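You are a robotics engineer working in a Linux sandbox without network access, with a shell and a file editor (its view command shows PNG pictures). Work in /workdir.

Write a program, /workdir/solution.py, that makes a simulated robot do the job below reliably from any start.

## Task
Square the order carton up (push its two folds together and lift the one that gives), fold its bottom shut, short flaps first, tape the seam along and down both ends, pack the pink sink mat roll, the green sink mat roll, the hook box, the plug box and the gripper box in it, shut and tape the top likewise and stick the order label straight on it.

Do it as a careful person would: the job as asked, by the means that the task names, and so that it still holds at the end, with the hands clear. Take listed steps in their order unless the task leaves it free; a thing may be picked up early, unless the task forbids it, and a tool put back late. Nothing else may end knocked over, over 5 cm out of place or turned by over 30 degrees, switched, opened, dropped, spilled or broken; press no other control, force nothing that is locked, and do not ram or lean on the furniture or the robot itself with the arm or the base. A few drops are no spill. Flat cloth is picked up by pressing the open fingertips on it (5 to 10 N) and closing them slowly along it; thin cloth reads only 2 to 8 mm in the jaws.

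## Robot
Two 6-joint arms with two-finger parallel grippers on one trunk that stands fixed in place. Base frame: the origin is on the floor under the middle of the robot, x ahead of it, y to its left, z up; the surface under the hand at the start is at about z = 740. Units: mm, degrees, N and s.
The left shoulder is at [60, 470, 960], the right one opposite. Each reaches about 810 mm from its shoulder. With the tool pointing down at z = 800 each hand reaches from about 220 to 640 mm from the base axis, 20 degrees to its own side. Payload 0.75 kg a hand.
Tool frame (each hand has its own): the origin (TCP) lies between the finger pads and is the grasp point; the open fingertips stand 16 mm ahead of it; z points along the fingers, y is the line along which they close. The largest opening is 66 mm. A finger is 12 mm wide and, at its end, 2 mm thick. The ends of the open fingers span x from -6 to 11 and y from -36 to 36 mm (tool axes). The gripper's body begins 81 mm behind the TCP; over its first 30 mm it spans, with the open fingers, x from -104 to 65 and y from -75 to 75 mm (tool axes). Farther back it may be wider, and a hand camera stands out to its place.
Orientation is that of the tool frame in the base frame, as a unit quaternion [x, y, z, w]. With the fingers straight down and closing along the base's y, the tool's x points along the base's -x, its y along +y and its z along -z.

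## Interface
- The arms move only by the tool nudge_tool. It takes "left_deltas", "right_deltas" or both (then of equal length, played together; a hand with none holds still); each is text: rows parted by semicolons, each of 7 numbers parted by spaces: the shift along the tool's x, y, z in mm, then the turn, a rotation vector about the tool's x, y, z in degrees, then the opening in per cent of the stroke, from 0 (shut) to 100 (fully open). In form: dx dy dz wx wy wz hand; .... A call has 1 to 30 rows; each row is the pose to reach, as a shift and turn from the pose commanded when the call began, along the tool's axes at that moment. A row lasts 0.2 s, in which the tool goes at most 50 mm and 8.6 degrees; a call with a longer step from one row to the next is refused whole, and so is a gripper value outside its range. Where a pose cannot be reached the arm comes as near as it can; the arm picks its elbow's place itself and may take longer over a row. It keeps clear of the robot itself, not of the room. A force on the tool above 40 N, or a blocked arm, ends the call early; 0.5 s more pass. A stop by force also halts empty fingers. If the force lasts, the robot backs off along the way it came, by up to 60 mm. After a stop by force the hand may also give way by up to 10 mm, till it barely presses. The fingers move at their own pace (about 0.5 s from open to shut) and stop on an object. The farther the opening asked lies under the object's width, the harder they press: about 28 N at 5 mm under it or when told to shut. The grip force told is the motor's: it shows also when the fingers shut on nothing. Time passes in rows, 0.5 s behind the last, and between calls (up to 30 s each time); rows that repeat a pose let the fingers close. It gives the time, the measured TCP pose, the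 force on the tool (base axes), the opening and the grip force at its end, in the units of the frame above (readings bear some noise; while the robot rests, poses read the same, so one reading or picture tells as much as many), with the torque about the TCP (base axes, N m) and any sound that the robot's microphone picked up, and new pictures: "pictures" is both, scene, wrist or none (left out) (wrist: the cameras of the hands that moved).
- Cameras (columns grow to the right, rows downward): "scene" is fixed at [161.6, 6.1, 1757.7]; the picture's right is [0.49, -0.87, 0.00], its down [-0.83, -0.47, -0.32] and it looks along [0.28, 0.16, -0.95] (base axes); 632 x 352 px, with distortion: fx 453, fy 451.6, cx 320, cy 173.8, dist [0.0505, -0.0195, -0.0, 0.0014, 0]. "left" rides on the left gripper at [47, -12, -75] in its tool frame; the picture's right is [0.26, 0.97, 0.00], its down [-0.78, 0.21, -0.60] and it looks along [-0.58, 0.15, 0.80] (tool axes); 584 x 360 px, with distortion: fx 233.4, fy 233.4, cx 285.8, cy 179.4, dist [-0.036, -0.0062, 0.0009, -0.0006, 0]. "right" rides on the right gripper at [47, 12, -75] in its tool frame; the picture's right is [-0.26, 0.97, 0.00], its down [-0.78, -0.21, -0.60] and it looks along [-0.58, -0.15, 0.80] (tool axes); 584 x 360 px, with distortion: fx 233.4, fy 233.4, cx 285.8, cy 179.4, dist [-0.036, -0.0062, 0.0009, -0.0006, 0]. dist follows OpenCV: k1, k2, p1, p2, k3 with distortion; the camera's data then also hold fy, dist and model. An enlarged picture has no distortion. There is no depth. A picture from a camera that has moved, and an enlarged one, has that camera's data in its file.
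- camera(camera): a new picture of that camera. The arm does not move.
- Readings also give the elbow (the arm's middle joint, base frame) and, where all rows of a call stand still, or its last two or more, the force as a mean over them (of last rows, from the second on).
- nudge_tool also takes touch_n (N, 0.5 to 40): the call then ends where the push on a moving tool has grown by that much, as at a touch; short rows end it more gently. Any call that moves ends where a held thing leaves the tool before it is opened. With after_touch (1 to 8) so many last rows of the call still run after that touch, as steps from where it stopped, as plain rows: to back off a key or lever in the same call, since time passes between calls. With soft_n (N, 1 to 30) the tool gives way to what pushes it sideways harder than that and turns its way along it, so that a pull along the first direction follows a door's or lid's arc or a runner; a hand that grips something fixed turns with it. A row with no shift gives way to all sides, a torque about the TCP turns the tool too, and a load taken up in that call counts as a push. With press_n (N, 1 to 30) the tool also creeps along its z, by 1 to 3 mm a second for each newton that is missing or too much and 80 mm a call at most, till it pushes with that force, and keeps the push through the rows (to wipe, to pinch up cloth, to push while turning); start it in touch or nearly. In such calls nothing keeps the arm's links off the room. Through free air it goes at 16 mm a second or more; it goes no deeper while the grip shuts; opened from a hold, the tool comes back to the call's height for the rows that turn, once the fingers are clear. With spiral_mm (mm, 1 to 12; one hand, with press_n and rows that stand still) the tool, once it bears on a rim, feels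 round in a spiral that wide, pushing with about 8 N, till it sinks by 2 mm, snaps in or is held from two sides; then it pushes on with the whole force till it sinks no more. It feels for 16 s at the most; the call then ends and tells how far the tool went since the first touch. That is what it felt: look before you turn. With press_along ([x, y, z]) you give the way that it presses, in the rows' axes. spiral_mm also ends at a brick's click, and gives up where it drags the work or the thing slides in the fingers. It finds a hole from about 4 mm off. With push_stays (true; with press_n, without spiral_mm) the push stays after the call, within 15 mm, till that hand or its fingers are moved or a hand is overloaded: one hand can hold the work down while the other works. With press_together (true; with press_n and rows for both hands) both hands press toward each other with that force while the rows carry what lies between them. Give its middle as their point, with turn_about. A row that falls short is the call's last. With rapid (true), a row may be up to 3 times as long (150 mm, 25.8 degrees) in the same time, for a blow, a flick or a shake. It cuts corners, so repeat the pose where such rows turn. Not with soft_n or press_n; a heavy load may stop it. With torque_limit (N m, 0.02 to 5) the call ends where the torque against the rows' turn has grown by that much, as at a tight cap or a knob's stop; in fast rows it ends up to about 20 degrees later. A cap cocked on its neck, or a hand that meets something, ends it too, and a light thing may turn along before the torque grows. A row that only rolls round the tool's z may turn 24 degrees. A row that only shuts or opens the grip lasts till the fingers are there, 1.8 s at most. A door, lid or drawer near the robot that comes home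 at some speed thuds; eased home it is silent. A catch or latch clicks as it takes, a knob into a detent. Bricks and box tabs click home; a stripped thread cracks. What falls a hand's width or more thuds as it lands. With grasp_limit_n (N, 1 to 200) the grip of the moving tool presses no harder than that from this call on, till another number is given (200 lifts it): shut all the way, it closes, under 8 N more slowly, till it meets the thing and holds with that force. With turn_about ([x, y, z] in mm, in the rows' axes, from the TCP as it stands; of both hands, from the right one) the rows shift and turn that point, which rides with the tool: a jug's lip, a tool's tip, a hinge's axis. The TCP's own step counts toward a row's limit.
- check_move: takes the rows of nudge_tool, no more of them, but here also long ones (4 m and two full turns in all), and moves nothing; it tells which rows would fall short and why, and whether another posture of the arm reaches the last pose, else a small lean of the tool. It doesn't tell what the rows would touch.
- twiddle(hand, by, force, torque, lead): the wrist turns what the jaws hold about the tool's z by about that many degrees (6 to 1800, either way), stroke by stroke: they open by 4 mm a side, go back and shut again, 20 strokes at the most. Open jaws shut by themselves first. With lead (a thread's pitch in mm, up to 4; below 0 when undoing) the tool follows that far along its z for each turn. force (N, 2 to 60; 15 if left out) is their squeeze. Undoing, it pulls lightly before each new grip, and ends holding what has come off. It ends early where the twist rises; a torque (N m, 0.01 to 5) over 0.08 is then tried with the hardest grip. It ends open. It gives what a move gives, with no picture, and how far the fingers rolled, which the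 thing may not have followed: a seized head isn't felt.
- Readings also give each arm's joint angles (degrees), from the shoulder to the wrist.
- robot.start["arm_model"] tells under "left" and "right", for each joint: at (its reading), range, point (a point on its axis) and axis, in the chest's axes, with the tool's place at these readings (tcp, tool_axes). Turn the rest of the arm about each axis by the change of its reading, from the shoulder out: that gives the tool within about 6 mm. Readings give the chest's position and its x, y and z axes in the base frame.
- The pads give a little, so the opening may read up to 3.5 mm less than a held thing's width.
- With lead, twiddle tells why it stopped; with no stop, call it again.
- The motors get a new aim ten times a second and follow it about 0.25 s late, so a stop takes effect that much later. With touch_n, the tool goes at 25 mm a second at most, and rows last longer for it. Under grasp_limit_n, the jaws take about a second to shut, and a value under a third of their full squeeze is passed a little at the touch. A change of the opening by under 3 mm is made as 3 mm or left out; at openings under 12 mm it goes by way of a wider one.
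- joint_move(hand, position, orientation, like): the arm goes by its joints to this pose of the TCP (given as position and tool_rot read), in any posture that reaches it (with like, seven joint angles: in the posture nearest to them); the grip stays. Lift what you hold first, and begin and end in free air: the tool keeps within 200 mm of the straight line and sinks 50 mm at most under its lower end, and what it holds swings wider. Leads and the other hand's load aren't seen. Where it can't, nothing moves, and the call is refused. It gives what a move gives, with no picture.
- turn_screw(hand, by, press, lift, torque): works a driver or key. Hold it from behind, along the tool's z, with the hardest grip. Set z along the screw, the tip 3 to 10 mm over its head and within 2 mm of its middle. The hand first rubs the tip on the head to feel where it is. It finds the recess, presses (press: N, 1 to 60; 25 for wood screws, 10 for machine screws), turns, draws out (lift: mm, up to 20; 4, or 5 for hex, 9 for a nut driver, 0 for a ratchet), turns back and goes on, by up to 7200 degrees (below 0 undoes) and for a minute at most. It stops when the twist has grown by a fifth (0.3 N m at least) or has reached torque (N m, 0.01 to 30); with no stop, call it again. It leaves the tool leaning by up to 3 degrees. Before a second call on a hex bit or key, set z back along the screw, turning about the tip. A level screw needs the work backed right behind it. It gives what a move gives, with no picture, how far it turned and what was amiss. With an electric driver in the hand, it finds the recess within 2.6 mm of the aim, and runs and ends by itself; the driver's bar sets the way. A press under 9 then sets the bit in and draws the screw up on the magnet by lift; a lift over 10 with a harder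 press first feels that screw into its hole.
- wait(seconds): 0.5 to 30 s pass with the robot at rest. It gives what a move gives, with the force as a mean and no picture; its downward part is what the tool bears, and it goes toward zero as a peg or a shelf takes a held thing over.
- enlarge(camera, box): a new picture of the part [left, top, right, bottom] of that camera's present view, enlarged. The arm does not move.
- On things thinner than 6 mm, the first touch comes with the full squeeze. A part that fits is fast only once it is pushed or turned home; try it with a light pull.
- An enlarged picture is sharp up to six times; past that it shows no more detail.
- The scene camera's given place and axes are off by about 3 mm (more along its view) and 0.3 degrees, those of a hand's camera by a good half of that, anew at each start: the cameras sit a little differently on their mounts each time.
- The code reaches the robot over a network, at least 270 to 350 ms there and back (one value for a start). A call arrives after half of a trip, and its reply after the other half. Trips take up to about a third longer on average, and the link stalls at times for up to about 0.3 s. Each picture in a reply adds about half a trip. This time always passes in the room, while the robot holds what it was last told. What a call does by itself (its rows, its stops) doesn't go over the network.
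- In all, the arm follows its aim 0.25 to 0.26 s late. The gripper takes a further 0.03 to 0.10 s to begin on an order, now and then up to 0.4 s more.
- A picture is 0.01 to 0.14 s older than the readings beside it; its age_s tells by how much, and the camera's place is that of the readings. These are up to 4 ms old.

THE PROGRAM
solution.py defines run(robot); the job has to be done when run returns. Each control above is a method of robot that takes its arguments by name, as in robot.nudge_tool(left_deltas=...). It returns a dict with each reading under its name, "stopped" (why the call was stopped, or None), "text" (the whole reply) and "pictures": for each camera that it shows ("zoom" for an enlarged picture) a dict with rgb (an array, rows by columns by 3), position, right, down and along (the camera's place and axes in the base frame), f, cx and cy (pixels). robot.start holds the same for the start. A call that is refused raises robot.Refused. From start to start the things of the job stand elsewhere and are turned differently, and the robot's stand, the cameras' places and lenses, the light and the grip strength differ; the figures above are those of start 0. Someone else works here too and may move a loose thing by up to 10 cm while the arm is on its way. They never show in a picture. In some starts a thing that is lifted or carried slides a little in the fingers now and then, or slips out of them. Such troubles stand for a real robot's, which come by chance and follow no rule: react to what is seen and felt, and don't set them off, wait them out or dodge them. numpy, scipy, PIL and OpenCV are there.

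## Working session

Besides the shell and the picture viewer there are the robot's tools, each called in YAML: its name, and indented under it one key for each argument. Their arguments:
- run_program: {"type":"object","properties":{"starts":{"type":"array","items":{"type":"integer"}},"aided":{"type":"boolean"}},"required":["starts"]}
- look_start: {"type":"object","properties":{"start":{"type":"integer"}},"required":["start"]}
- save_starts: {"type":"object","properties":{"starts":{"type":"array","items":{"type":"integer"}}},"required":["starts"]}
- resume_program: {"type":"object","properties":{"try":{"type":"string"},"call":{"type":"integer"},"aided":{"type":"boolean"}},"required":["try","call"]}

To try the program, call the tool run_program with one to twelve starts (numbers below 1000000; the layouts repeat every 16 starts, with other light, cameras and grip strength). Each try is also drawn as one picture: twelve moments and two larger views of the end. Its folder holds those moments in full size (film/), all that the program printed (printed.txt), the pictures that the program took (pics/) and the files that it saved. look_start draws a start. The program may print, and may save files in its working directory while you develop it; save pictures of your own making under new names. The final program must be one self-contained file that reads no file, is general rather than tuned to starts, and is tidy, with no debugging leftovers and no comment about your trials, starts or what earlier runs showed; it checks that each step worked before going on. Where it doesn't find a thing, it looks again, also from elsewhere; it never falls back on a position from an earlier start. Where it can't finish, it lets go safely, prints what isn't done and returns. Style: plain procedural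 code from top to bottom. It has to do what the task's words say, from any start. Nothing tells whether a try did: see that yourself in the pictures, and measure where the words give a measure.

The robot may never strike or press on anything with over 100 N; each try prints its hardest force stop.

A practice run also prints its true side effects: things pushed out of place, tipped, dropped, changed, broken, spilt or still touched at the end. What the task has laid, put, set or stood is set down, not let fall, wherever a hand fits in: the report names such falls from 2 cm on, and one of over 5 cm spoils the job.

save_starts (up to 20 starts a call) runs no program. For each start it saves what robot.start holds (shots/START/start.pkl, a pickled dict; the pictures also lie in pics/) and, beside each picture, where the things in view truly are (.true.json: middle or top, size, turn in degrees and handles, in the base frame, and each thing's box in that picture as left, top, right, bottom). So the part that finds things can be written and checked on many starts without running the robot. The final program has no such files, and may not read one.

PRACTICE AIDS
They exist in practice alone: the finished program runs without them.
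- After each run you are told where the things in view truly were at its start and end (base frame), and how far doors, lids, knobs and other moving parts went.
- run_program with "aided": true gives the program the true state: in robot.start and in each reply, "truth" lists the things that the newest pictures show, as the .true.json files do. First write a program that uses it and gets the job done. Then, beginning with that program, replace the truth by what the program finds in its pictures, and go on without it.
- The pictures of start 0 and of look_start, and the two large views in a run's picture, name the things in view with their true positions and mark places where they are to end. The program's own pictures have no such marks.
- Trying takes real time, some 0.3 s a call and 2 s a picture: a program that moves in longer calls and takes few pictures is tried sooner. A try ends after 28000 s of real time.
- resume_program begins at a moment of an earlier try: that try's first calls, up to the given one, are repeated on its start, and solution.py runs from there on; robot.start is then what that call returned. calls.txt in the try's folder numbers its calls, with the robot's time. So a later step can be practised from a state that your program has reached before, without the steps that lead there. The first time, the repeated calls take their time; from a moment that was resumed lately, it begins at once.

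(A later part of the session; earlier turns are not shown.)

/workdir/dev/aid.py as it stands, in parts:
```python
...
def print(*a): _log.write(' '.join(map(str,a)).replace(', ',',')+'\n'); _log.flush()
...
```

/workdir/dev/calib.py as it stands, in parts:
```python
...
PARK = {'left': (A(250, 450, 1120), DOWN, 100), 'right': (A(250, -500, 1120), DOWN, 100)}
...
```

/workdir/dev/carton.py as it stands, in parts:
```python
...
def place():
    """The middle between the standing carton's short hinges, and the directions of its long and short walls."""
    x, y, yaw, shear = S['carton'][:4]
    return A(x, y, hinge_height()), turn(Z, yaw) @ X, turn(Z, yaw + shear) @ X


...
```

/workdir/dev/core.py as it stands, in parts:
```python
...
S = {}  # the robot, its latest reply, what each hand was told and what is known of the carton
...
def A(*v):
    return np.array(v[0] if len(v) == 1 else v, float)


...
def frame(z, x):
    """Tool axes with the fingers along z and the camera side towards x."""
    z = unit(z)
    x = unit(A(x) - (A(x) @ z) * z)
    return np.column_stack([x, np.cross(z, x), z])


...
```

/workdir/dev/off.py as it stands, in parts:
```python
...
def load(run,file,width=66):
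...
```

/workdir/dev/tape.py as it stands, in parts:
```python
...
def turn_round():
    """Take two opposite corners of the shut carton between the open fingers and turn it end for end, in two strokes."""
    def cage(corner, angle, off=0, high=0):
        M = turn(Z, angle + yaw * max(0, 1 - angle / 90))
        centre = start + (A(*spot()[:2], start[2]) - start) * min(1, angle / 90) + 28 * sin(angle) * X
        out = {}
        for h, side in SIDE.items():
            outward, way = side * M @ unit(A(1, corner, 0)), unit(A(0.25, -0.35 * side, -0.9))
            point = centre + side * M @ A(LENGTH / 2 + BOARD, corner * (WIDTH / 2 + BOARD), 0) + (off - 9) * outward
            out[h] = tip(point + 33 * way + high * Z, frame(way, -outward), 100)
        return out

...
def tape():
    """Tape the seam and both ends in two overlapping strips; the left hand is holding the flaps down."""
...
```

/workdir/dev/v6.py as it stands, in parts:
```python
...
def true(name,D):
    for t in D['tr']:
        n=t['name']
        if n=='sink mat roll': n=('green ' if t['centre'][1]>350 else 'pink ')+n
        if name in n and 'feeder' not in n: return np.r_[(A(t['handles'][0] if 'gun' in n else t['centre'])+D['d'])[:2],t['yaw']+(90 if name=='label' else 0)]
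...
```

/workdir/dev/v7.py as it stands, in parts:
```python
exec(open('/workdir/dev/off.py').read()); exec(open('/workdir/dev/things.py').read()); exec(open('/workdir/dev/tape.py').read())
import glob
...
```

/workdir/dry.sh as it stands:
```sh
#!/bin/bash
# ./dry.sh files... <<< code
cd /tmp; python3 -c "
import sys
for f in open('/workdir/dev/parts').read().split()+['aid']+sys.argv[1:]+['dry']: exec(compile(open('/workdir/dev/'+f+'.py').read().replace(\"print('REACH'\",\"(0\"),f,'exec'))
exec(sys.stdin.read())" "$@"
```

```bash
cd /workdir; cat dev/open_up.py dev/close.py
```

```text
# ---------------------------------------------------------------- opening the carton

class Flap:
    """Tool poses at a flap. n points from its hinge into the carton; the wrist tilts along the hinge towards t."""

    def __init__(self, hinge, n, t, along, tilt, camera=1):
        self.hinge, self.n, self.t, self.tilt, self.camera = hinge + along * t, n, t, tilt, camera

    def way(self, angle):
        return sin(angle) * self.n + cos(angle) * Z

    def axes(self, angle, tilt=None):
        tilt, d = self.tilt if tilt is None else tilt, self.way(angle)
        return frame(-cos(tilt) * d - sin(tilt) * self.t, self.camera * (cos(tilt) * self.t - sin(tilt) * d))

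    def pinch(self, angle, opening=0, r=62, lean=None):
        return self.hinge + r * self.way(angle), self.axes(angle if lean is None else lean), opening

    def push(self, angle, lean, opening, r, tilt=None, off=2):
        """The outer fingertip on the flap's outside."""
        point = self.hinge + r * self.way(angle) + off * self.way(angle - 90)
        return tip(point + 0.33 * opening * self.way(lean + 90), self.axes(lean, tilt), opening)


def lay_out():
    """Slide the flat carton to where both folds are free for the fingers."""
    cam, sides = view('scene'), {1: [300], -1: [-240]}
    for name in list(THINGS)[:5]:
        for place in candidates(name, cam)[:1]:
            solids = shape(name, *place)
            for x, y, _ in placed(solids, *edge_points(solids, 10)[:2]):
                if abs(x - 445) < 140:
                    sides[np.sign(place[1])].append(y)
    goal = A(445, (min(sides[1]) + max(sides[-1])) / 2, 0)
    T('lay out', f1(goal), i0([min(sides[1]), max(sides[-1])]))

    def fingers(place, z):
        return {h: [tip(A(*place[:2], z) + turn(Z, place[2]) @ (SIDE[h] * 125 * Y), turn(X, -10 * SIDE[h]) @ DOWN, 0)] for h in HANDS}

    for _ in range(3):
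        place = measure(lying, S['carton'], (30, 30, 8, 0.1))[:3]
        if (abs(place - goal) < (15, 8, 3)).all():
            return
        move(step=45, **{h: swing(h, w[0]) for h, w in fingers(place, TABLE + 120).items()})
        move(**fingers(place, TABLE + 30))
        for h in HANDS:
            bear(h, 5 * Z)
        move(step=8, give=0, **fingers(place, TABLE + 10))
        for way in (goal, goal):
            move(step=8, give=12, free=Z, **fingers(way, TABLE + 10))
            T('slide')
        for h in HANDS:
            bear(h)
        move(**{h: [(pose(h)[0] + 40 * Z, at(h)[1])] for h in HANDS}, give=0)
        S['carton'][:3] = goal
        park(*HANDS)


def corner(hand):
    """The edge of the fingertips on the camera's side."""
    p, R = pose(hand)
    return p + R @ A(9, 0, 16)


def at_fold(hand, y, z, lean):
    """The open fingers along a fold of the lying carton, their inner edge at y from its first middle."""
    M = turn(Z, S['carton'][2])
    R = M @ turn(X, -SIDE[hand] * lean) @ frame(-Z, -SIDE[hand] * Y)
    return tip(A(*S['carton'][:2], TABLE + z) + y * M[:, 1] - 9 * R[:, 0], R, 100)


def squeeze(angle, newtons, rise, give=0, shift=0):
    """Hold the two folds where they are when the walls meet at this angle; gives their distance."""
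    fold = (LENGTH + WIDTH) / 2 - shift
    high = np.interp(angle, (50, 95), (0, 28))
    left = at_fold('left', fold + BOARD * sin(angle) - high / np.tan(np.radians(max(angle, 90))), 4 + high,
                   np.interp(angle, (45, 95), (12, 36)))
    right = at_fold('right', fold - LENGTH - WIDTH * cos(angle) - 2 * sin(angle), rise + WIDTH * (sin(angle) - sin(FLAT)),
                    np.interp(angle, (40, 100, 125), (20, 5, 15)))
    way = unit(left[0] - right[0])
    bear('left', newtons * way + 2 * Z * (angle < 50))
    bear('right', -newtons * way)
    move(step=6, hold=1, give=give, left=[left], right=[right])
    return norm(corner('left') - corner('right'))


def start_fold(rise):
    """Push the flat carton's folds together and lift the right one; tells whether the walls part."""
    def both(out, z, lean):
        return {h: [at_fold(h, SIDE[h] * ((LENGTH + WIDTH) / 2 + out[k]), z, lean[k])] for k, h in enumerate(HANDS)}

    move(step=45, **{h: swing(h, w[0]) for h, w in both((-20, -20), 130, (-10, -10)).items()})
    move(**both((-20, -20), 24, (-15, -15)), fix=1)
    move(step=6, **both((24, 36), 24, (-15, -15)))
    move(step=10, **both((7, 7), 24, (12, 20)), fix=1)
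    for h in HANDS:
        bear(h, 3 * Z)
    move(step=8, hold=1, give=0, **both((7, 7), 2, (12, 20)))
    floor = {h: corner(h)[2] - TABLE for h in HANDS}
    T('floor', f1(list(floor.values())), pic=True)
    if max(floor.values()) < 9:
        bear('right')
        go('right', at_fold('right', -(LENGTH + WIDTH) / 2 - 3, floor['right'] + rise, 20), step=5, fix=2)
        for newtons in (5, 12):
            span = squeeze(FLAT, newtons, floor['right'] + rise)
            T('touch', round(span, 1), round(corner('right')[2] - TABLE - floor['right'], 1))
        for angle, newtons in ((9, 13), (10, 17), (22, 15)):
            closer = span - squeeze(angle, newtons, floor['right'] + rise)
            T('lift', angle, round(closer, 1))
            if closer > 20:
                break
        if 4 < closer < 20:
            return True
        squeeze(FLAT, 6, floor['right'] + rise + 3)
    for h in HANDS:
        bear(h)
    move(give=0, **{h: [(pose(h)[0] + A(0, 8 * SIDE[h], 4), at(h)[1]), (pose(h)[0] + 60 * Z, at(h)[1])] for h in HANDS})
    park(*HANDS)
    return False


def square_up():
    """Open the carton and bend it past square, so that it stays open."""
    for rise in (3.5, 5, 2, 4, 3):
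        lay_out()
        if start_fold(rise):
            break
    else:
        raise Trouble('the carton did not open')
    ck('p')
    for angle in (32, 44, 56, 68, 80, 90, 100):
        shift = min(WIDTH * (1 - cos(angle)), S['carton'][1] + 93)
        span = squeeze(angle, np.interp(angle, (30, 60), (13, 8)), 6, give=10, shift=shift)
        if span < 280:
            break
        T('open', angle, round(span), round(np.sqrt(LENGTH ** 2 + WIDTH ** 2 + 2 * LENGTH * WIDTH * cos(angle))), pic=angle in (56, 80, 100))
    fold = (LENGTH + WIDTH) / 2 - shift

    def on_wall(angle, off=0):
        return at_fold('right', fold - LENGTH - WIDTH * cos(angle) - 3 - off, WIDTH * sin(angle), np.interp(angle, (100, 125), (5, 15)))

    bear('left')
    bear('right', A(0, -3, 9))
    move(step=8, give=0, left=[at_fold('left', fold + 30, 32, 36), at_fold('left', fold + 85, 75, 36)], right=[on_wall(106), on_wall(112)])
    T('alone', pic=True)
    go('left', at_fold('left', fold + 175, 150, 36))
    for angle in (120, 128, 135):
        go('right', on_wall(angle), step=8, give=8)
        T('bend', angle, pic=angle == 135)
    bear('right')
    go('right', *[on_wall(angle, 3) for angle in range(128, 70, -8)], step=6, give=0)
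    T('eased', pic=True)
    go('right', up(on_wall(80, 30), 70))
    park(*HANDS)
    x, y, yaw, _ = S['carton']
    shear = measure(lying, A(*(A(x, y, 0) + turn(Z, yaw) @ Y * (fold - LENGTH / 2))[:2], yaw, 90), (15, 30, 5, 20))[3]
    require(abs(shear - 90) < 25, 'the carton does not stay open')


def holds_board(hand):
    return 0.8 < width(hand) < 9


def stand_up():
    """Take the open carton by a bottom flap, tip it bottom up and turn its seam towards the robot."""
    def held(centre, M, opening=0):
        hinge = -WIDTH / 2 * A(cos(shear), sin(shear), 0) + A(0, -BOARD / 2, LONG_HINGE)
        p, R, _ = Flap(hinge, Y, -X, 30, 35).pinch(0)
        return centre + M @ p, M @ R, opening

    def tipped(t, clear):
        M = turn(Z, yaw * (1 - t)) @ turn(Y, 90 * t - 90) @ turn(Z, 90)
        centre = A(x, y, 0) + (spot() - A(x, y, 0)) * min(1, 2 * t)
        return held(centre + (TABLE + clear + abs(M[2]) @ A(0, WIDTH / 2 * sin(shear) + BOARD, FLAP + LONG_HINGE)) * Z, M)

    def turned(t, clear):
        M = turn(Z, 90 - 90 * t) @ turn(X, clear / 4)
        return held(spot() + (TABLE + clear + FLAP + LONG_HINGE) * Z, M)

    for _ in range(4):
        x, y, yaw, shear = measure(lying, S['carton'], (25, 30, 6, 20))
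        first = (*tipped(0, 0)[:2], 85)
        before = up(back(first, 75), 12)
        go('right', *swing('right', up(before, 140)), step=45)
        go('right', before, fix=1)
        go('right', first, step=12, fix=1)
        grip('right', 0)
        T('flap', pic=True)
        if holds_board('right'):
            break
        grip('right', 85)
        go('right', before, up(before, 140), step=15, give=0)
        park('right')
    else:
        raise Trouble('the bottom flap was missed')
    go('right', *[tipped(t, 14) for t in np.linspace(0, 1, 7)], step=15, deg=5, give=0)
    T('tipped', pic=True)
    go('right', *[turned(t, 22) for t in np.linspace(0, 1, 7)], step=15, deg=4, give=0)
    T('turned', pic=True)
    go('right', turned(1, 1), step=6, hold=1, give=0)
    grip('right', 100)
    go('right', back(at('right'), 70), step=15, give=0)
    park('right')
    S['carton'] = A(*spot()[:2], 0, shear)
    look([0] * 4)


# ---------------------------------------------------------------- shutting an end

def together(flaps, way, **how):
    return move(**{h: way(f) for h, f in flaps.items()}, **how)


def fold(flaps, peak, rest, pinched=45):
    """Turn pinched flaps part of the way, push them on with one finger, and let them spring back."""
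    def pushed(f, angle, off=2):
        return f.push(angle, np.interp(angle, (25, 60, 90), (25, 10, 0)), 100, 66, np.interp(angle, (25, 90), (1, 0.6)) * f.tilt, off)

    together(flaps, lambda f: [f.pinch(a) for a in np.linspace(15, pinched, 4)], step=10, deg=5, give=0)
    T('p45')
    together(flaps, lambda f: [f.pinch(pinched, 100)], hold=2, give=0)
    for angles in np.array_split(np.r_[25:peak:10, peak], 4):
        together(flaps, lambda f: [pushed(f, a) for a in angles], step=10, deg=5, give=15)
        T('fold', angles[-1], pic=angles[-1] == peak)
    together(flaps, lambda f: [*[pushed(f, a, 10) for a in range(peak - 20, rest - 11, -10)], up(pushed(f, rest - 10, 10), 30)], step=15)


def take_long_flaps(where):
    """Pinch both long flaps and set the carton square on a spot by them."""
    def long_flaps(C, e, t):
        return {h: Flap(C + SIDE[h] * (WIDTH + BOARD) / 2 * t + 4 * Z, SIDE[h] * np.cross(Z, e), -e, 0, 10) for h in HANDS}

    C, e, t = place()
    both, angle = long_flaps(C, e, t), -S['carton'][6:].mean()
    move(step=45, **{h: swing(h, up(f.pinch(angle, 100, lean=15), 110)) for h, f in both.items()})
    together(both, lambda f: [up(f.pinch(angle, 100, lean=15), 60)], fix=1)
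    together(both, lambda f: [f.pinch(angle, 100, lean=15)], step=15)
    together(both, lambda f: [f.pinch(max(12, angle))], hold=3, give=0)
    T('pinch', pic=True)
    require(all(map(holds_board, HANDS)), 'the long flaps were missed')
    S['carton'] = A(*where, 90)
    both = long_flaps(*place())
    together(both, lambda f: [f.pinch(max(15, angle))], step=8, hold=1, give=6)
    T('square')
    return both


def flare(where):
    """Bend the long flaps outwards a little, so that a hand fits between them."""
    both = take_long_flaps(where)
    together(both, lambda f: [f.pinch(a) for a in (25, 35, 46, 35, 20)], step=10, deg=5, give=0)
    together(both, lambda f: [f.pinch(20, 50)], hold=2, give=0)
    together(both, lambda f: [back(f.pinch(20, 50), 70)], step=15, give=0)
    park(*HANDS)
    look((0, 0, -18, -18))


def spread():
    """Bend the long flaps out of the short flaps' way."""
    fold(take_long_flaps(spot()), 105, 50)
    park(*HANDS)
    look((0, 0, -50, -50))


def shut_short():
    """Crease both short flaps inwards; the hand that is not folding steadies the carton."""
    C, e, t = place()
    n = np.cross(t, Z)
    near, far = Flap(C - 122 * e, n, t, 10, 22), Flap(C + 122 * e, -n, -t, 18, 38)
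    start = {'left': near.pinch(0, 80), 'right': far.pinch(0, 80, lean=12)}
    flaps(0, 0, -50, -50)
    move(step=45, **{h: swing(h, up(back(start[h], 60), 40)) for h in HANDS})
    move(**{h: [back(start[h], 60)] for h in HANDS}, fix=1)
    move(step=15, **{h: [start[h]] for h in HANDS})
    move(left=[at('left', 0)], right=[far.pinch(12)], hold=3, give=0)
    T('pinch', pic=True)
    require(all(map(holds_board, HANDS)), 'the short flaps were missed')
    flaps(None, 12, -50, -50)
    fold({'left': near}, 122, 70)
    flaps(70, None, -50, -50)
    R = frame(0.5 * n - 0.15 * t - 0.87 * Z, -n)
    go('left', tip(C - 160 * e + 70 * Z, R, 100), tip(C - 140 * e - 15 * Z, R, 100), step=20)
    go('left', tip(C - 124 * e - 15 * Z, R, 100), step=8, give=0)
    fold({'right': far}, 122, 70, 36 if S['upright'] else 45)
    flaps(66, 66, -50, -50)


def hold_short():
    """Hold both short flaps down with the left hand's open fingers between their edges."""
    def between_flaps(x, z):
        return tip(C + x * e + 57 * t + z * Z, turn(e, -5) @ frame(-Z, -t), 100)

    def aside(x, y, z, lean):
        return tip(C + x * e + y * t + z * Z, frame(sin(lean) * t - cos(lean) * Z, -t), 0)

    C, e, t = look((66, 66, -50, -50))
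    far = Flap(C + 122 * e, -e, -t, 18, 27)
    go('right', far.push(60, 0, 0, 45, off=22))
    go('right', *[far.push(a, 0, 0, 45) for a in (65, 80, 95, 105)], step=10, give=8)
    T('hold')
    flaps(66, 105, -50, -50)
    go('left', up(back(at('left'), 30), 70), between_flaps(-60, 70), between_flaps(-24, 45))
    go('left', between_flaps(-24, 10), between_flaps(-22, -18), step=10, give=5)
    T('near')
    go('left', between_flaps(0, -20), step=6, give=5)
    T('wedge', pic=True)
    flaps(105, 105, -50, -50)
    go('right', aside(85, -55, 20, 25), aside(75, -110, 85, 35), aside(45, -185, 85, 60), step=20)
    T('free')


def shut_long():
    """Fold the long flaps over the short ones, and leave the left hand pressing both down at the seam."""
    C, e, t = look((100, 100, -50, -50))
    right = Flap(C - (WIDTH + BOARD) / 2 * t + 4 * Z, t, -e, 102, 54, -1)
    first = right.pinch(-50, 100, 60, lean=-32)
    above = (first[0] + 60 * right.way(-45), *first[1:])
    go('right', up(above, 20), above)
    go('right', first, step=12)
    go('right', right.pinch(-42, 0, 60, lean=-32), right.pinch(-32, 0, 60), step=7, hold=2, give=0)
    T('pinch', pic=True)
    require(holds_board('right'), 'the right long flap was missed')
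    flaps(105, 105, -50, None)
    for angles in ((-20, -10, 0), (12, 24, 36), (46, 55)):
        go('right', *[right.pinch(a, 0, 60) for a in angles], step=10, deg=5, give=10)
        T('right', angles[-1])
    flaps(90, 90, -50, 55)
    left = Flap(C + (WIDTH + BOARD) / 2 * t + 4 * Z, -t, -e, -20, 28)
    first = left.pinch(-50, 100, 64, lean=-40)
    go('left', up(at('left'), 45), shifted(at('left'), A(0, 30, 90, 0, 0, 0)), step=15)
    go('left', (first[0] + 60 * left.way(-45), *first[1:]))
    go('left', first, step=12)
    T('left -50', pic=True)
    flaps(90, 90, None, 55)
    for angles in ((-50, -40, -30, -20), (-10, 0, 10), (22, 34, 45)):
        go('left', *[left.push(a, -30, 100, 62) for a in angles], step=10, deg=5, give=15)
        T('left', angles[-1])
    flaps(90, 90, 65, 65)
    move(left=[left.push(53, -20, 100, 60), left.push(61, -7, 100, 58)], right=[right.pinch(a, 0, 60) for a in (58, 59)],
         step=8, deg=5, give=20)
    T('65', pic=True)
    grip('right', 25)
    go('right', (at('right')[0] - 38 * e + 8 * Z, at('right')[1]), step=12, give=0)
    go('right', shifted(at('right'), A(0, -150, 70, 0, 0, 0)))
    flaps(90, 90, 90, 90)
    for _ in range(3):
        go('left', tip(C + 15 * e + 6 * Z, frame(sin(30) * e - cos(30) * Z, -e), 100), step=6, give=45)
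        T('down')
    look([90] * 4)
```

```bash
cd /workdir; cat dev/pack.py dev/label.py dev/main.py dev/aid.py dev/dry.py dev/e44.py dev/full.py; cat /tmp/d4.py
```

```text
# ---------------------------------------------------------------- turning over and packing

PACKING_SPOT = A(378, 5, 0)

# For each article: the hand, where it is to lie in the carton, where it is held along its length, and the tilt towards the robot.
GOODS = {
    'pink sink mat roll': ('left', (0, -26), 0, 10),
    'green sink mat roll': ('left', (0, 26), -15, 10),
    'hook box': ('right', (68, 0), -22, 25),
    'plug box': ('right', (-5, 0), 0, 10),
    'gripper box': ('right', (-71, 0), 18, -7),
}
HAND_CORNERS = A([[0, 80, -73], [0, -80, -73], [-110, 0, -90], [72, 0, -73]])


def turn_over():
    """Clamp the carton between the fingertips of both hands and roll it onto its taped bottom, in two quarter turns."""
    def clamp(centre, angle, tilt=0, off=0):
        M = turn(Z, yaw * max(0, 1 - angle / 90)) @ turn(Y, -angle)
        return {h: tip(centre + SIDE[h] * (WIDTH / 2 + BOARD + 1 + off) * M[:, 1],
                       M @ turn(X, SIDE[h] * tilt) @ frame(-SIDE[h] * Y, Z), 100) for h in HANDS}

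    def carry(*clamps, **how):
        move(**{h: [c[h] for c in clamps] for h in HANDS}, **how)

    def press(newtons):
        for h in HANDS:
            bear(h, SIDE[h] * newtons * Y, 16 * Z)

    def quarter(start, angle, end, tilt):
        carry(clamp(start, angle, off=9), step=20, fix=2)
        for newtons in (1, 4, 7, 10):
            press(newtons)
            carry(clamp(start, angle), step=4, hold=1, give=0)
        T('clamp', round(norm(pose('left')[0] - pose('right')[0])), pic=True)
        carry(clamp(A(*start[:2], TABLE + 235), angle), step=12, give=0)
        T('lifted', round(norm(pose('left')[0] - pose('right')[0])), pic=True)
        require(norm(pose('left')[0] - pose('right')[0]) > WIDTH + 28, 'the carton slipped from between the hands')
        carry(*[clamp(A(*end[:2], TABLE + 235), angle + a) for a in range(10, 91, 10)], deg=5, give=0)
        T('rolled', round(norm(pose('left')[0] - pose('right')[0])), pic=True)
        carry(clamp(end + 25 * Z, angle + 90, tilt / 2), step=12, give=6, free=Y)
        T('above', pic=True)
        carry(clamp(end - 3 * Z, angle + 90, tilt), step=4, hold=1, give=0)
        T('down', pic=True)
        press(0)
        carry(clamp(end, angle + 90, tilt, 12), step=4, give=0)

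    C, e, _ = look([90] * 4)
    yaw, start = S['carton'][2], C + 20 * e - 28 * Z
    middle, end = A(*start[:2], TABLE + 144), PACKING_SPOT + A(-20, 0, TABLE + 87)
    move(step=45, **{h: swing(h, w) for h, w in clamp(start + 110 * Z, 0, 10, 40).items()})
    quarter(start, 0, middle, 0)
    quarter(middle + 53 * X, 90, end, -16)
    carry(clamp(end + 40 * Z, 180, -25, 35), clamp(end + 150 * Z, 180, -25, 50), step=20)
    park(*HANDS)
    S['upright'], S['carton'] = True, A(*PACKING_SPOT[:2], 0, 90)
    look([0] * 4)


def height(name):
    _, size, middle = THINGS[name]
    return middle + size[2] / 2


def holding(name, centre, axes, *opening):
    """The hand's pose for an article with this middle and these axes."""
    _, _, along, tilt = GOODS[name]
    high = 7 if 'roll' in name else height(name) / 2 - 3
    return (centre + axes @ A(along, 0, high), axes @ turn(Y, -tilt) @ DOWN, *opening)


def best_grasp(name, place, rise=0):
    """The way to take an article that keeps the hand off the carton's flaps; `rise` lifts it along its approach."""
    hand, size = GOODS[name][0], THINGS[name][1]
    side, options = SIDE[hand], []
    for more in (0, 90, 180, 270) if size[0] == size[1] else (0, 180):
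        for lean in (0, 10, 20, 30):
            axes = turn(X, -side * lean) @ turn(Z, place[2] + more)
            p, R = holding(name, A(*place[:2], TABLE + height(name) / 2), axes)
            corners = p + HAND_CORNERS @ R.T
            crowding = max(0, 125 - (side * (corners[:, 1] - S['carton'][1])).min()) + max(0, corners[:, 0].max() - 690)
            cost = 2 * crowding + lean / 2 + strain(hand, p, R) + strain(hand, p + 120 * Z, R)
            options.append((cost, p + rise * axes[:, 2], R))
    return (*min(options, key=lambda option: option[0])[1:], min(100, (size[1] + 22) / 0.66))


def pick(name):
    hand = GOODS[name][0]
    place = hover(name, hand, lambda place, rise: best_grasp(name, place, rise))
    go(hand, best_grasp(name, place), step=10, fix=1)
    grip(hand, 0, grasp_limit_n=12)
    wait(1)
    T('gripped', name, pic=True, hands=hand)
    return go(hand, (*best_grasp(name, place, 60)[:2], 0), step=15, hold=1, give=0) and width(hand) > 20


def stow(name):
    """Set the held article down in the carton."""
    def inside(y, z, lean):
        return holding(name, A(*C[:2], TABLE + z) + x * e + y * t, turn(e, lean) @ turn(Z, S['carton'][2]))

    hand, (x, y), _, _ = GOODS[name]
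    C, e, t = place()
    floor, lean = 2 * BOARD + height(name) / 2, y / 2
    way = [inside(15 * SIDE[hand], 230, -15 * SIDE[hand]), inside(0.2 * y, 130, 0.2 * lean), inside(0.7 * y, floor + 35, 0.8 * lean)]
    held = (go(hand, up(at(hand), TABLE + 255 - at(hand)[0][2])) and go(hand, *swing(hand, way[0]), fix=1)
            and go(hand, *way[1:], step=15, fix=1) and go(hand, inside(y, floor + 6, lean), inside(y, floor - 2, lean), step=6, hold=1, give=0))
    T('stowed', name, held, pic=True, hands=hand)
    grip(hand, min(100, (THINGS[name][1][1] + 9) / 0.66))
    if held and 'roll' in name:
        # Open the fingers beside the roll, to roll it to the wall and leave a lane for the boxes.
        low = tip(A(*C[:2], TABLE + 20), frame(0.18 * e - Z, -e), 0)
        go(hand, back(at(hand), 38), step=12, give=0)
        go(hand, up(low, 42), hold=2, fix=1)
        go(hand, low, *[(*low[:2], opening) for opening in range(10, 101, 10)], step=10, give=0)
        T('parted', pic=True, hands='left')
        go(hand, up(at(hand, 60), 5), way[1], way[0], step=15, give=0)
    elif held:
        go(hand, back(at(hand), 30), *way[::-1], step=15, give=0)


def showing(name):
    """How much of the article's colour shows inside the carton, as a share of its size."""
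    tint, size, _ = THINGS[name]
    C, e, t = look((0, 0, -18, -18))
    cam, step = view('scene', C, 200), 3
    x, y = np.meshgrid(np.arange(-115, 116, step), np.arange(-80, 81, step))
    level = A(*C[:2], TABLE + height(name)) + x[..., None] * e + y[..., None] * t
    share = sample(tint(cam['rgb']).astype(np.float32), project(cam, level)).sum() * step ** 2 / size[:2].prod()
    T('note', 'packed', name, round(share, 2))
    return share


def pack():
    flare(PACKING_SPOT)
    for name, (hand, *_) in GOODS.items():
        before = showing(name)
        for _ in range(4):
            if pick(name):
                stow(name)
            grip(hand, max(S['opening'][hand], 50), grasp_limit_n=200)
            park(hand)
            if showing(name) > before + 0.3:
                break
        else:
            raise Trouble(f'the {name} could not be packed')
        ck(name[:4])
        T('note', [(k, i0(v['centre'])) for v in S['robot'].truth for k in [v['name'][:4]] if k in ('sink','hook','plug','grip') and abs(v['centre'][1]) < 150])


# ---------------------------------------------------------------- the label

LABEL = THINGS['label'][1]
BITE = 11  # how far the fingertips reach over its edge


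def at_label(edge, yaw, pitch, skew, *opening):
    """The left hand's pose for a label whose near edge is here and which points down by `pitch`."""
    axes = turn(Z, yaw) @ turn(Y, pitch)
    return tip(edge + BITE * axes[:, 0], axes @ turn(Z, skew) @ frame(X, Y), *opening)


def drooping(edge, yaw, pitch):
    """The label as it hangs from the fingers."""
    out = []
    for droop in (0, 10, 16, 18):
        axes = turn(Z, yaw) @ turn(Y, pitch + droop)
        out.append(solid(edge + LABEL[0] / 8 * axes[:, 0], axes, LABEL[0] / 4 + 0.5, *LABEL[1:]))
        edge = edge + LABEL[0] / 4 * axes[:, 0]
    return out


def take_label():
    """Pinch the end that overhangs the feeder and draw the label off; gives how askew it is held."""
    def before(place, out, high, *opening):
        yaw = wrap(place[2], 180)
        edge = A(*place[:2], TABLE + height('label') + high) - (LABEL[0] / 2 + out) * turn(Z, yaw) @ X
        return at_label(edge, yaw, 20, max(0, 2 - yaw), *opening)

    place = hover('label', 'left', lambda place, rise: before(place, 35, rise - 25, 40), 'scene')
    go('left', before(place, 30, 3, 40), fix=1)
    go('left', before(place, 0, 3, 40), step=8, fix=1)
    grip('left', 0)
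    T('label', LB(), pic=True, hands='left')
    go('left', before(place, 10, 10), before(place, 30, 25), before(place, 100, 70), before(place, 160, 170), step=8, give=0)
    return max(0, 2 - wrap(place[2], 180))


def stick_label():
    """Lay the label on the left long flap, far end first, and press it down all over."""
    def held(ahead, high, pitch, *opening):
        return at_label(edge + ahead * e + high * Z + off * A(1, 1, 0), yaw + off[2], pitch, skew, *opening)

    def finger(x, y, high):
        return tip(edge + x * e + y * t + high * Z, turn(e, 35) @ turn(Z, yaw) @ DOWN, 0)

    def hanging():
        """How far the label hangs off its place; None if it is not in the fingers."""
        cams, goal = [view('scene', edge + 50 * e + 50 * Z, 100)], np.r_[(edge + 10 * e)[:2], yaw]
        seen, ((found, shown),) = fit(lambda x: (drooping(A(*x[:2], edge[2] + 65), x[2], 10), cams), goal, (10, 10, 8), WHITE,
                                      spans=(35, 20, 10, 5, 3), spacing=6)
        T('note', 'hanging', f1(seen - goal), found, shown, LB())
        return seen - goal if found > 0.4 * shown else None

    C, e, t = look([90] * 4)
    edge, yaw, off = C + 6 * Z + 42 * t - LABEL[0] / 2 * e, S['carton'][2], np.zeros(3)
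    for _ in range(3):
        skew = take_label()
        go('left', held(10, 120, 10), held(10, 65, 10), step=20, fix=1)
        error = hanging()
        if error is not None:
            break
        go('left', held(10, 120, 10, 100))
        park('left')
    for _ in range(4):
        require(error is not None, 'the label did not stay in the fingers')
        if norm(error) < 2:
            break
        off -= error
        go('left', held(10, 65, 10), hold=1, fix=1)
        error = hanging()
    go('left', held(10, 45, 10), held(5, 30, 15), held(1, 16, 20), step=5, give=0)
    T('laid', LB(), pic=True, hands='left')
    go('right', *swing('right', finger(95, 0, 80)), fix=1)
    go('right', finger(95, 0, 15), fix=1)
    bear('right', 6 * Z, 16 * Z)
    go('right', finger(95, 0, 0), step=5, give=0)
    go('left', held(1, 16, 20, 15), hold=2, give=0)
    go('left', held(-25, 18, 20), step=4, give=0)
    T('let go', LB(), pic=True)
    go('left', held(-40, 90, 20), step=15, give=0)
    park('left')
    for x in (100, 71, 43, 14):
        for y in (-24, 0, 24):
            bear('right')
            go('right', up(at('right'), 14), finger(x, y, 14), step=15, give=0)
            bear('right', 6 * Z, 16 * Z)
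            go('right', finger(x, y, 0), step=7, give=0)
        T('dab', x, LB(), hands='right')
    bear('right')
    go('right', up(at('right'), 40), step=10, give=0)
    park('right')
    C, e, t = look([90] * 4)
    cams, goal = [view('scene', C + 42 * t, 100)], np.r_[(C + 42 * t)[:2], S['carton'][2]]
    seen, ((found, shown),) = fit(lambda x: ([solid(A(*x[:2], edge[2]), turn(Z, x[2]), *LABEL)], cams), goal, (10, 10, 8), WHITE, spacing=6)
    T('note', 'stuck', f1(seen - goal), found, shown, LB())
    require(found > 0.7 * shown and (abs(seen - goal) < (15, 8, 4)).all(), 'the label is not stuck straight on the carton')


# ---------------------------------------------------------------- the job

def seal():
    spread()
    ck('s1' if S['upright'] else 's0')
    shut_short()
    hold_short()
    shut_long()
    ck('c1' if S['upright'] else 'c0')
    tape()
    ck('t1' if S['upright'] else 't0')


def let_go():
    """Open the fingers and lift both hands clear."""
    for h in HANDS:
        S['loads'][h].clear()
        grip(h, 100, grasp_limit_n=200)
        park(h)


def job(first=0):
    steps = [('calibrate', calibrate), ('square the carton up', square_up), ('stand it up', stand_up), ('shut and tape the bottom', seal),
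             ('turn it over', turn_over), ('pack the goods', pack), ('shut and tape the top', seal), ('stick the label on', stick_label)]
    for k, (name, step) in enumerate(steps):
        if k < first:
            continue
        try:
            step()
            ck(str(k + 1))
        except Trouble as trouble:
            print(f'Stopped, as {trouble}. Not done: ' + '; '.join(name for name, _ in steps[k:]) + '.')
            snap((420, 0, 830), 330); hcam('left'); hcam('right')
            return
    print('ALL DONE')

import pickle,base64,zlib
_log=open('log.txt','w')
def print(*a): _log.write(' '.join(map(str,a)).replace(', ',',')+'\n'); _log.flush()
def f1(v): return np.round(A(v),1).tolist()
def i0(v): return np.round(v).astype(int).tolist()
class Proxy:
    def __init__(s,r): s.r=r; s.truth=r.start.get('truth',[]); s.fresh=False
    def __getattr__(s,k):
        f=getattr(s.r,k)
        if k in('start','Refused'): return f
        def call(**a):
            o=f(**a); s.fresh=bool(o.get('truth'))
            if s.fresh: s.truth=o['truth']
            if k=='nudge_tool':
                x=[l for l in o['text'].split('\n') if l.strip() and not l.startswith(('left_','right_','time_s','chest','truth','done','ran all','right joints','left joints','stops so'))]
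                if x: print('   >>',' | '.join(x)[:200])
            return o
        return call
def ck(name):
    wait(0.5)
    d={k:v for k,v in S.items() if k not in('robot','reply')}; d['time']=S['reply']['time_s']
    d['lens']={**d['lens'],'rgb':np.zeros(d['lens']['rgb'].shape,np.uint8)}
    pickle.dump(d,open(f'ck_{name}.pkl','wb'))
def resume(robot):
    S.update(pickle.loads(zlib.decompress(base64.b64decode(CK)))); S['robot']=Proxy(robot); S['reply']=robot.start; S.setdefault('heard',[])
def snap(P=(420,0,830),w=230): return picture('scene',A(P),w)
def hcam(h): return picture(h)
def hzoom(h,P,w):
    p0,R=pose(h); s=SIDE[h]
    c=project(dict(position=p0+R@A(47,-12*s,-75),right=R@unit([0.26*s,0.97,0]),down=R@unit([-.78,.21*s,-.6]),along=R@unit([-.58,.15*s,.8]),f=233.4,cx=285.8,cy=179.4),P)
    try: return S['robot'].enlarge(camera=h,box=[int(max(0,c[0]-w)),int(max(0,c[1]-w*.6)),int(min(584,c[0]+w)),int(min(360,c[1]+w*.6))])['pictures']['zoom']
    except S['robot'].Refused as e: print(e)
def truth(): return {t['name'].replace('order carton ',''):t for t in S['robot'].truth}
def short(k): return {'left bottom flap':'LB','right bottom flap':'RB','front bottom flap':'FB','back bottom flap':'BB','left top flap':'LT','right top flap':'RT','front top flap':'FT','back top flap':'BT','left wall':'sh','right wall':'sh'}.get(k)
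def told():
    Tt=truth()
    s=' '.join(f"{k}={v:.0f}" for k,v in sorted({short(k):t['now'] for k,t in Tt.items() if short(k) and 'now' in t}.items()) if abs(v)>2.5)
    if 'back wall' in Tt and 'sh=' not in s: s+=f" sh={180-Tt['back wall']['now']:.0f}"
    if 'inside' in Tt: s+=f" in{i0(Tt['inside']['top'])},{Tt['inside']['yaw']:.0f}"
    return s
def T(tag,*more,pic=False,hands=HANDS):
    if tag in('calib','recognise','lay out','note'): return print(tag,*more)
    if pic: snap()
    s=' '.join(map(str,(tag,*more)))+f" t={S['reply'].get('time_s'):.0f}"
    for h in ([hands] if isinstance(hands,str) else hands):
        s+=f" |{h[0]} p{i0(pose(h)[0])} m{i0(miss(h))} u{i0(S['push'][h][:3])} F{i0(force(h))} w{width(h):.0f}"
    print(s,'|| '+told() if S['robot'].fresh else '')
_looks=[]
def LOOK(model,guess,spread,cams,x,found):
    print('  look',model.__name__,i0(guess),'->',f1(x[:4]),i0(x[4:]),i0(found),'||',told())
    _looks.append(dict(model=model.__name__,upright=S.get('upright'),guess=A(guess),spread=spread,x=x,truth=S['robot'].truth,cams=[{**c,'rgb':np.clip(c['rgb'],0,255).astype(np.uint8)} for c in cams]))
    pickle.dump(_looks,open('looks.pkl','wb'))
def flaps(*a): pass
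def TWIST(): return 'tz%.2f/%.2f q4=%d'%(rotvec(reading('right')[1].T@S['told']['right'][1])[2]/5,A(S['reply']['right_wrist_torque'])@reading('right')[1][:,2],S['reply']['right_joint angles'][4])
_guns=[]
def PEEK(): print('peek',GUN([view('scene',roller()+S['aim']['right'][1][:,0]*90,150),view('left'),view('right')]))
def GUN(cams=None):
    if cams: _guns.append(([{**c,'rgb':np.clip(c['rgb'],0,255).astype(np.uint8)} for c in cams],pose('right'),truth(),S['seat'].copy(),S['panels'])); pickle.dump(_guns,open('gun.pkl','wb'))
    g=truth().get('red tape gun'); p,R=pose('right')
    if not g: return 'nogun'
    return f"handle{f1(R.T@(A(g['handles'][0])-p))} centre{f1(R.T@(A(g['centre'])-p))}"
def WHERE(name):
    return [i0(t['centre']) for t in S['robot'].truth if t['name'][-8:]==name[-8:]]
def LB(): return [(i0(x['centre']),round(x['yaw']+90,1),x.get('tilt'),i0(x['foot_top_z'])) for x in S['robot'].truth if x['name']=='order label']
_walls=[]
def WALL(cam,edge,t):
    y,z=np.meshgrid(np.arange(-70,70,.7),np.arange(10,-110,-.7))
    im=sample(cam['rgb'],project(cam,edge+y[...,None]*t+z[...,None]*Z)); im=np.clip(im*(170/np.percentile(im,90)),0,255).astype(np.uint8)
    for k in range(0,110,20): cv2.line(im,(0,int((10+k)/.7)),(10,int((10+k)/.7)),(255,0,0))
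    _walls.append(im); cv2.imwrite('walls.png',np.hstack(_walls)[...,::-1])
def RL():
    Tt=truth(); g=Tt.get('red tape gun'); c=Tt.get('inside')
    if not g or not c: return ''
    yaw=wrap(c['yaw'],180); M=turn(Z,yaw); cen,h=A(g['centre']),A(g['handles'][0])
    R=pose('right')[1]; d=unit(cen-h); n=R@gun_in_hand(S['seat'])[1][:,2]; n=unit(n-(n@d)*d)
    u=turn(n,-np.degrees(np.arctan2(18,88.5)))@d; v=np.cross(n,u)
    r=cen+141.5*u-51*v; top=hinge_height()+6
    return 'true',i0(M.T@(r-A(*c['top'][:2],top))),'low',g['foot_top_z'][0]-top,'n',f1(M.T@n*57.3)[::2]
_seen=[]
def SEEN(name,cam,guess,turns):
    _seen.append((name,{**cam,'rgb':cv2.imencode('.jpg',np.clip(cam['rgb']/S['gains'][cam['name']],0,255).astype(np.uint8),[1,97])[1]},guess,turns,S['gains'][cam['name']],S['robot'].truth)); pickle.dump(_seen,open('seen.pkl','wb')); return ''
"""dry run: exec this after core+aid+steps; fake robot that follows exactly and reports clearances"""
import itertools,sys,builtins
from scipy.spatial import cKDTree
print=builtins.print
def boxpts(lo,hi,step=10):
    g=[np.linspace(l,h,max(2,int(np.ceil((h-l)/step))+1)) for l,h in zip(lo,hi)]
    P=np.array(list(itertools.product(*g))); on=((P==lo)|(P==hi)).any(1); return P[on]
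_pc={}
def parts(h,g):
    if (h,g) in _pc: return _pc[h,g]
    s=SIDE[h]; w=33*g/100; out={}; F=[]
    for z in np.arange(16,-74,-6.):
        t=min(1,(16-z)/66); x0,x1=-6-24*t,11+19*t; th=2+30*t
        for x in np.linspace(x0,x1,5):
            for y in (0,th/2,th): F.append((x,w+y,z))
    F=np.array(F); out['f']=np.vstack([F,F*[1,-1,1]])
    out['rail']=boxpts((-25,-76,-105),(25,76,-73))
    out['d405']=np.vstack([boxpts((-104,-22,-140),(-60,22,-90)),boxpts((-60,-15,-135),(-25,15,-105))])
    out['cam']=boxpts((25,-12*s-12,-100),(68,-12*s+12,-72))
    out['body']=boxpts((-35,-35,-235),(35,35,-105),14)
    _pc[h,g]=out; return out
_fa=boxpts((-22,-25,-300),(22,25,0),16)
GUNHELD=HELD; CARRIED={}
def cloud(h,p,R,g=0):
    out={k:v@R.T+p for k,v in {**parts(h,g),**CARRIED.get(h,{})}.items()}
    q,ax,pt=arm(h,p,R); out['arm']=_fa@frame(ax[3],Z+.01*X).T+pt[3]
    return out
def boxdist(P,c,M,half):
    d=np.abs((P-c)@M)-half; return (np.linalg.norm(np.maximum(d,0),axis=1)+np.minimum(d.max(1),0)).min()
def panels(C,ang,M=np.eye(3)):
    out={}
    for k,n,dist,half,dz,a in (('near',X,122,81,0,ang[0]),('far',-X,122,81,0,ang[1]),('left',-Y,86.5,121,4,ang[2]),('right',Y,86.5,121,4,ang[3])):
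        n=M@n; H=C-n*dist+dz*Z; t=np.cross(Z,n)
        if a is not None:
            d=sin(a)*n+cos(a)*Z
            out[k+'F']=(H+43*d,np.column_stack([d,t,np.cross(d,t)]),A(43,half,2))
        out[k+'W']=(H-50*Z,np.column_stack([Z,t,n]),A(50,half+4,2))
    return out
ROOM={'table':(A(600,0,690),np.eye(3),A(335,600,50)),'plat':(A(0,0,700),np.eye(3),A(185,600,133)),'leaf':(A(734,-20,872),turn(Y,36),A(3,210,165))}
DRY={'C':A(400,0,923),'ang':[0,0,-50,-50],'lim':12}
def gaps(poses,moved=HANDS,fingers=False):
    cl={h:cloud(h,*v) for h,v in poses.items()}; res={}
    B={**ROOM,**(panels(DRY['C'],DRY['ang']) if DRY['ang'] else {}),**DRY.get('more',{})}
    for h in moved:
        if h not in cl: continue
        for k,P in cl[h].items():
            for b,bx in B.items():
                if k=='f' and not fingers and b not in ROOM: continue
                res[f'{h[0]}.{k}-{b}']=boxdist(P,*bx)
    if len(cl)==2:
        for k,P in cl['left'].items():
            Tr=cKDTree(P)
            for j,Q in cl['right'].items(): res[f'l.{k}-r.{j}']=Tr.query(Q,distance_upper_bound=60)[0].min()-8
    return res
def limits(h,p,R):
    q=arm(h,p,R)[0]; return f"{h[0]}:{reach(h,p,R):.0f}{np.round(q[3:]).astype(int).tolist()}".replace(' ','')
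def check(tag,fingers=False,**poses):
    r=gaps(poses,fingers=fingers)
    print(tag,*[limits(h,*v[:2]) for h,v in poses.items()],*[f'{n}={d:.0f}' for n,d in sorted(r.items(),key=lambda x:x[1])[:5] if d<DRY['lim']+10])
def _reply():
    r={'stopped':None,'time_s':0,'text':''}
    for h in HANDS:
        p,R=S['told'][h]; r.update({h+'_position':p,h+'_tool_rot':Rotation.from_matrix(R).as_quat(),h+'_force':np.zeros(3),h+'_gripper_width':.66*S['opening'][h]})
    S['reply']=r
def lead(*a): return np.zeros(6)
def send(rows,options):
    sh={h:0 for h in rows}; worst={}; top={h:0 for h in rows}; qs={h:[] for h in rows}
    for k in range(len(next(iter(rows.values())))):
        for h in rows:
            S['told'][h],S['opening'][h]=rows[h][k][:2],rows[h][k][2]; top[h]=max(top[h],reach(h,*S['told'][h])); qs[h].append(arm(h,*S['told'][h])[0][3:]); sh[h]=max(sh[h],arm(h,*S['told'][h])[0][1])
        for n,d in gaps({h:(*S['told'][h],S['opening'][h]) for h in HANDS},rows).items(): worst[n]=min(worst.get(n,99),d)
    f=sys._getframe(1)
    while f.f_code.co_name in('move','go','grip'): f=f.f_back
    print(f'{f.f_code.co_name}:{f.f_lineno}',*[f"{h[0]}:{top[h]:.0f}{np.round(np.abs(qs[h]).max(0)).astype(int).tolist()}".replace(' ','')+('!!' if top[h]>592 or np.abs(qs[h]).max()>165 else '')+(f' SH{sh[h]:.0f}' if sh[h]>64 else '') for h in rows],*[f'{n}={d:.0f}' for n,d in sorted(worst.items(),key=lambda x:x[1])[:4] if d<DRY['lim']])
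    _reply()
def dry(left,right,**k):
    DRY.update(k); S['shoulder']={h:A(60,470*SIDE[h],960) for h in HANDS}
    S['aim']={'left':left[:2],'right':right[:2]}; S['told']=dict(S['aim']); S['opening']={'left':left[2],'right':right[2]}
    for key in ('heading','trim','push'): S[key]={h:np.zeros(6) for h in HANDS}
    S['loads']={h:{} for h in HANDS}; _reply()
def T(*a,**k): pass
def ck(*a): pass
def snap(*a,**k): pass
def wait(*a): pass
def hcam(*a): pass
def hzoom(*a): pass
def box(zh=None): return DRY['C'].copy(),X,Y
def flaps(*a): DRY['ang']=list(a)
S['shoulder']={h:A(60,470*SIDE[h],960) for h in HANDS}; S['errors']={'scene':np.zeros(6),'left':np.zeros(12),'right':np.zeros(12)}

def GL(*a,**k): pass
def gunparts():
    th=np.radians(np.arange(0,360,15)); P=[]
    for w in (-25,0,25):
        P+=[(-105+54*np.cos(a),60+54*np.sin(a),w) for a in th]
    roll=A(P); handle=boxpts((-290,22,-20),(-170,44,20)); plate=A([(u,v,-29) for u in range(-180,0,10) for v in (np.interp(u,[-180,-60,0],[15,-3,-6]),np.interp(u,[-180,-105,-12,0],[45,70,24,5]))])
    f=lambda P:(P-GUN_GRIP)@globals()['GUNHELD'].T
    return dict(roll=f(roll),handle=f(handle),plate=f(plate))
def measure(model,guess,*a,**k): S['carton']=A(guess); return A(guess)
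def LOOK(*a): pass
STUFF={'rolls':(A(440,350,760),np.eye(3),A(120,65,20)),'boxes':(A(440,-235,757),np.eye(3),A(150,40,18)),'gun':(A(460,-380,770),np.eye(3),A(160,70,30)),'feeder':(A(640,330,777),np.eye(3),A(75,60,38))}
def hover(name,hand,over):
    p=DRY['things'][name]; go(hand,*swing(hand,over(p))); return p
DRY['things']={'tape gun':A(492,-345,0)}
def TWIST(): return ''
def hover(name,hand,over):
    p=DRY['things'][name]; go(hand,*swing(hand,over(p,120))); go(hand,*swing(hand,over(p,45))); return p
def run(robot):
    resume(robot)
    try:
        tape(); ck('t0')
    except Trouble as e: print(e)
def run(robot):
    begin(robot); S['robot']=Proxy(robot); S['upright']=False
    job()
S['upright']=UP; S['carton']=A(405 if UP else 400,-12,YAW,90); C,e,t=place()
dry(tip(C + 15 * e + 6 * Z, frame(sin(30) * e - cos(30) * Z, -e), 100),PARK['right'],ang=[90]*4,C=C,more={k:STUFF[k] for k in ('feeder',)}); DRY['lim']=8
DRY['things']['tape gun']=GP
def see_gun(): pass
def RL(): return ''
def rips(): return 1
S['heard']=[]
def width(h): return 22
take_gun(); CARRIED['right']=gunparts(); tape_half(); put_gun_back(); CARRIED.clear(); DRY['ang']=None; DRY['more']=STUFF; DRY['lim']=20; turn_round()
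```

```bash
cd /workdir; python3 - <<'P'
s=open('dev/tape.py').read()
s=s.replace("frame(way, -outward), 100)","frame(way, CAMS[h, corner] * outward), 100)")
open('/tmp/tape_try.py','w').write(s)
P
cp /tmp/tape_try.py dev/tape_try.py
for c in "1,1,1,1" "-1,-1,-1,-1"; do echo "== $c"; ./dry.sh tape_try <<P
c=[$c]; CAMS={('left',1):c[0],('right',1):c[1],('left',-1):c[2],('right',-1):c[3]}
S['upright']=False; S['carton']=A(400,-12,-4,90); C,e,t=place()
dry(PARK['left'],PARK['right'],ang=None,C=C,more=STUFF); DRY['lim']=20
turn_round()
P
done
```

```text
== 1,1,1,1
turn_round:265 l:589[8,102,104] r:407[5,100,27]
carry:261 l:583[9,70,107] r:387[8,45,30]
carry:261 l:562[9,57,106] r:387[7,34,29]
carry:261 l:551[10,55,101] r:522[12,50,112]
carry:261 l:410[2,49,11] r:549[13,65,113]
turn_round:265 l:553[10,65,106] r:543[11,64,104]
carry:261 l:546[12,62,109] r:388[4,45,4]
carry:261 l:523[12,51,108] r:390[4,34,3]
carry:261 l:512[10,48,102] r:544[12,54,107]
carry:261 l:409[8,49,29] r:570[11,69,108]
park:15 l:410[6,49,26] r:571[9,69,105]
park:16 l:410[6,104,25] r:566[9,104,101]
== -1,-1,-1,-1
turn_round:265 l:589[8,103,76] r:408[5,102,153]
carry:261 l:583[9,70,75] r:387[8,45,153]
carry:261 l:562[9,57,77] r:387[7,34,154]
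carry:261 l:551[10,55,170]!! r:522[12,50,170]!!
carry:261 l:410[2,49,170]!! r:549[13,65,70]
turn_round:265 l:553[10,65,166]!! r:547[11,65,170]!!
carry:261 l:546[12,62,74] r:388[4,45,170]!!
carry:261 l:523[12,51,76] r:390[4,34,170]!!
carry:261 l:519[10,49,170]!! r:544[12,54,170]!!
carry:261 l:409[8,49,154] r:570[11,69,71]
park:15 l:410[6,49,154] r:571[9,69,71]
park:16 l:410[6,104,151] r:568[9,103,71]
```

```bash
cd /workdir; rm dev/tape_try.py; sed -i 's/frame(way, -outward), 100)/frame(way, outward), 100)/; s/35, 85)/35, 72)/g' dev/tape.py; ls shots | tr '\n' ' '; python3 - <<'P'
import json,glob
for s in range(16):
    f=glob.glob(f'shots/{s}/pics/*scene*.true.json')
    if not f: continue
    d=json.load(open(f[0])); d=d if isinstance(d,list) else d.get('things',d)
    for t in d:
        if 'gun' in t['name']: print(s,t['centre'],t.get('yaw'),t.get('turn'),t['handles'])
P
```

```text
0 1 10 11 12 13 14 15 2 3 4 5 6 7 8 9 1 [454.0, -369.0, 769.0] -5.0 None [[360.0, -378.0, 769.0]]
3 [458.0, -358.0, 769.0] 5.0 None [[367.0, -383.0, 769.0]]
11 [536.0, -372.0, 769.0] 5.0 None [[444.0, -397.0, 769.0]]
13 [459.0, -358.0, 769.0] 5.0 None [[367.0, -383.0, 769.0]]
```

```bash
cd /workdir; ls shots/0 shots/0/pics; python3 - <<'P'
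import json,glob
for s in range(16):
    for f in sorted(glob.glob(f'shots/{s}/**/*.true.json',recursive=True)):
        d=json.load(open(f)); d=d if isinstance(d,list) else d.get('things',d)
        g=[t for t in d if 'gun' in t['name']]
        if g: t=g[0]; print(s,t['centre'],t.get('yaw'),t['handles']); break
P
grep -h "recognise tape gun" runs/083*/log.txt | cut -c1-90 | head -20
```

```text
shots/0:
pics
start.pkl

shots/0/pics:
000_left.json
000_left.png
000_left.true.json
000_right.json
000_right.png
000_right.true.json
000_scene.json
000_scene.png
000_scene.true.json
1 [454.0, -369.0, 769.0] -5.0 [[360.0, -378.0, 769.0]]
3 [458.0, -358.0, 769.0] 5.0 [[367.0, -383.0, 769.0]]
11 [536.0, -372.0, 769.0] 5.0 [[444.0, -397.0, 769.0]]
13 [459.0, -358.0, 769.0] 5.0 [[367.0, -383.0, 769.0]]
recognise tape gun scene [498.0,-388.2,363.5] 67.0 82.0 
recognise tape gun right [496.4,-391.5,362.2] 67.0 71.0 
recognise tape gun right [494.6,-391.1,362.2] 40.0 56.0 
recognise tape gun scene [490.1,-391.0,1.8] 65.0 80.0 
recognise tape gun right [487.7,-396.2,-0.3] 63.0 70.0 
recognise tape gun right [486.2,-395.3,-0.3] 42.0 58.0 
recognise tape gun scene [392.6,-235.7,18.8] 77.0 94.0 
recognise tape gun right [392.6,-235.7,18.8] 0.0 23.0 
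recognise tape gun scene [392.9,-235.4,18.7] 77.0 94.0 
recognise tape gun right [387.3,-249.9,18.1] 3.0 48.0 
recognise tape gun right [361.2,-260.8,-49.5] 27.0 27.0 
recognise tape gun right [361.2,-260.8,-48.9] 27.0 27.0 
recognise tape gun right [360.9,-260.8,-47.0] 30.0 30.0 
recognise tape gun scene [393.0,-235.3,19.0] 74.0 94.0 
recognise tape gun right [398.9,-240.3,19.9] 2.0 27.0 
recognise tape gun right [360.1,-257.9,-74.8] 47.0 65.0 
recognise tape gun right [360.1,-257.5,-73.2] 42.0 60.0 
recognise tape gun right [360.3,-257.6,-71.9] 42.0 61.0 
recognise tape gun scene [393.1,-235.3,19.0] 77.0 94.0 
recognise tape gun right [392.7,-233.9,16.7] 1.0 17.0 
```

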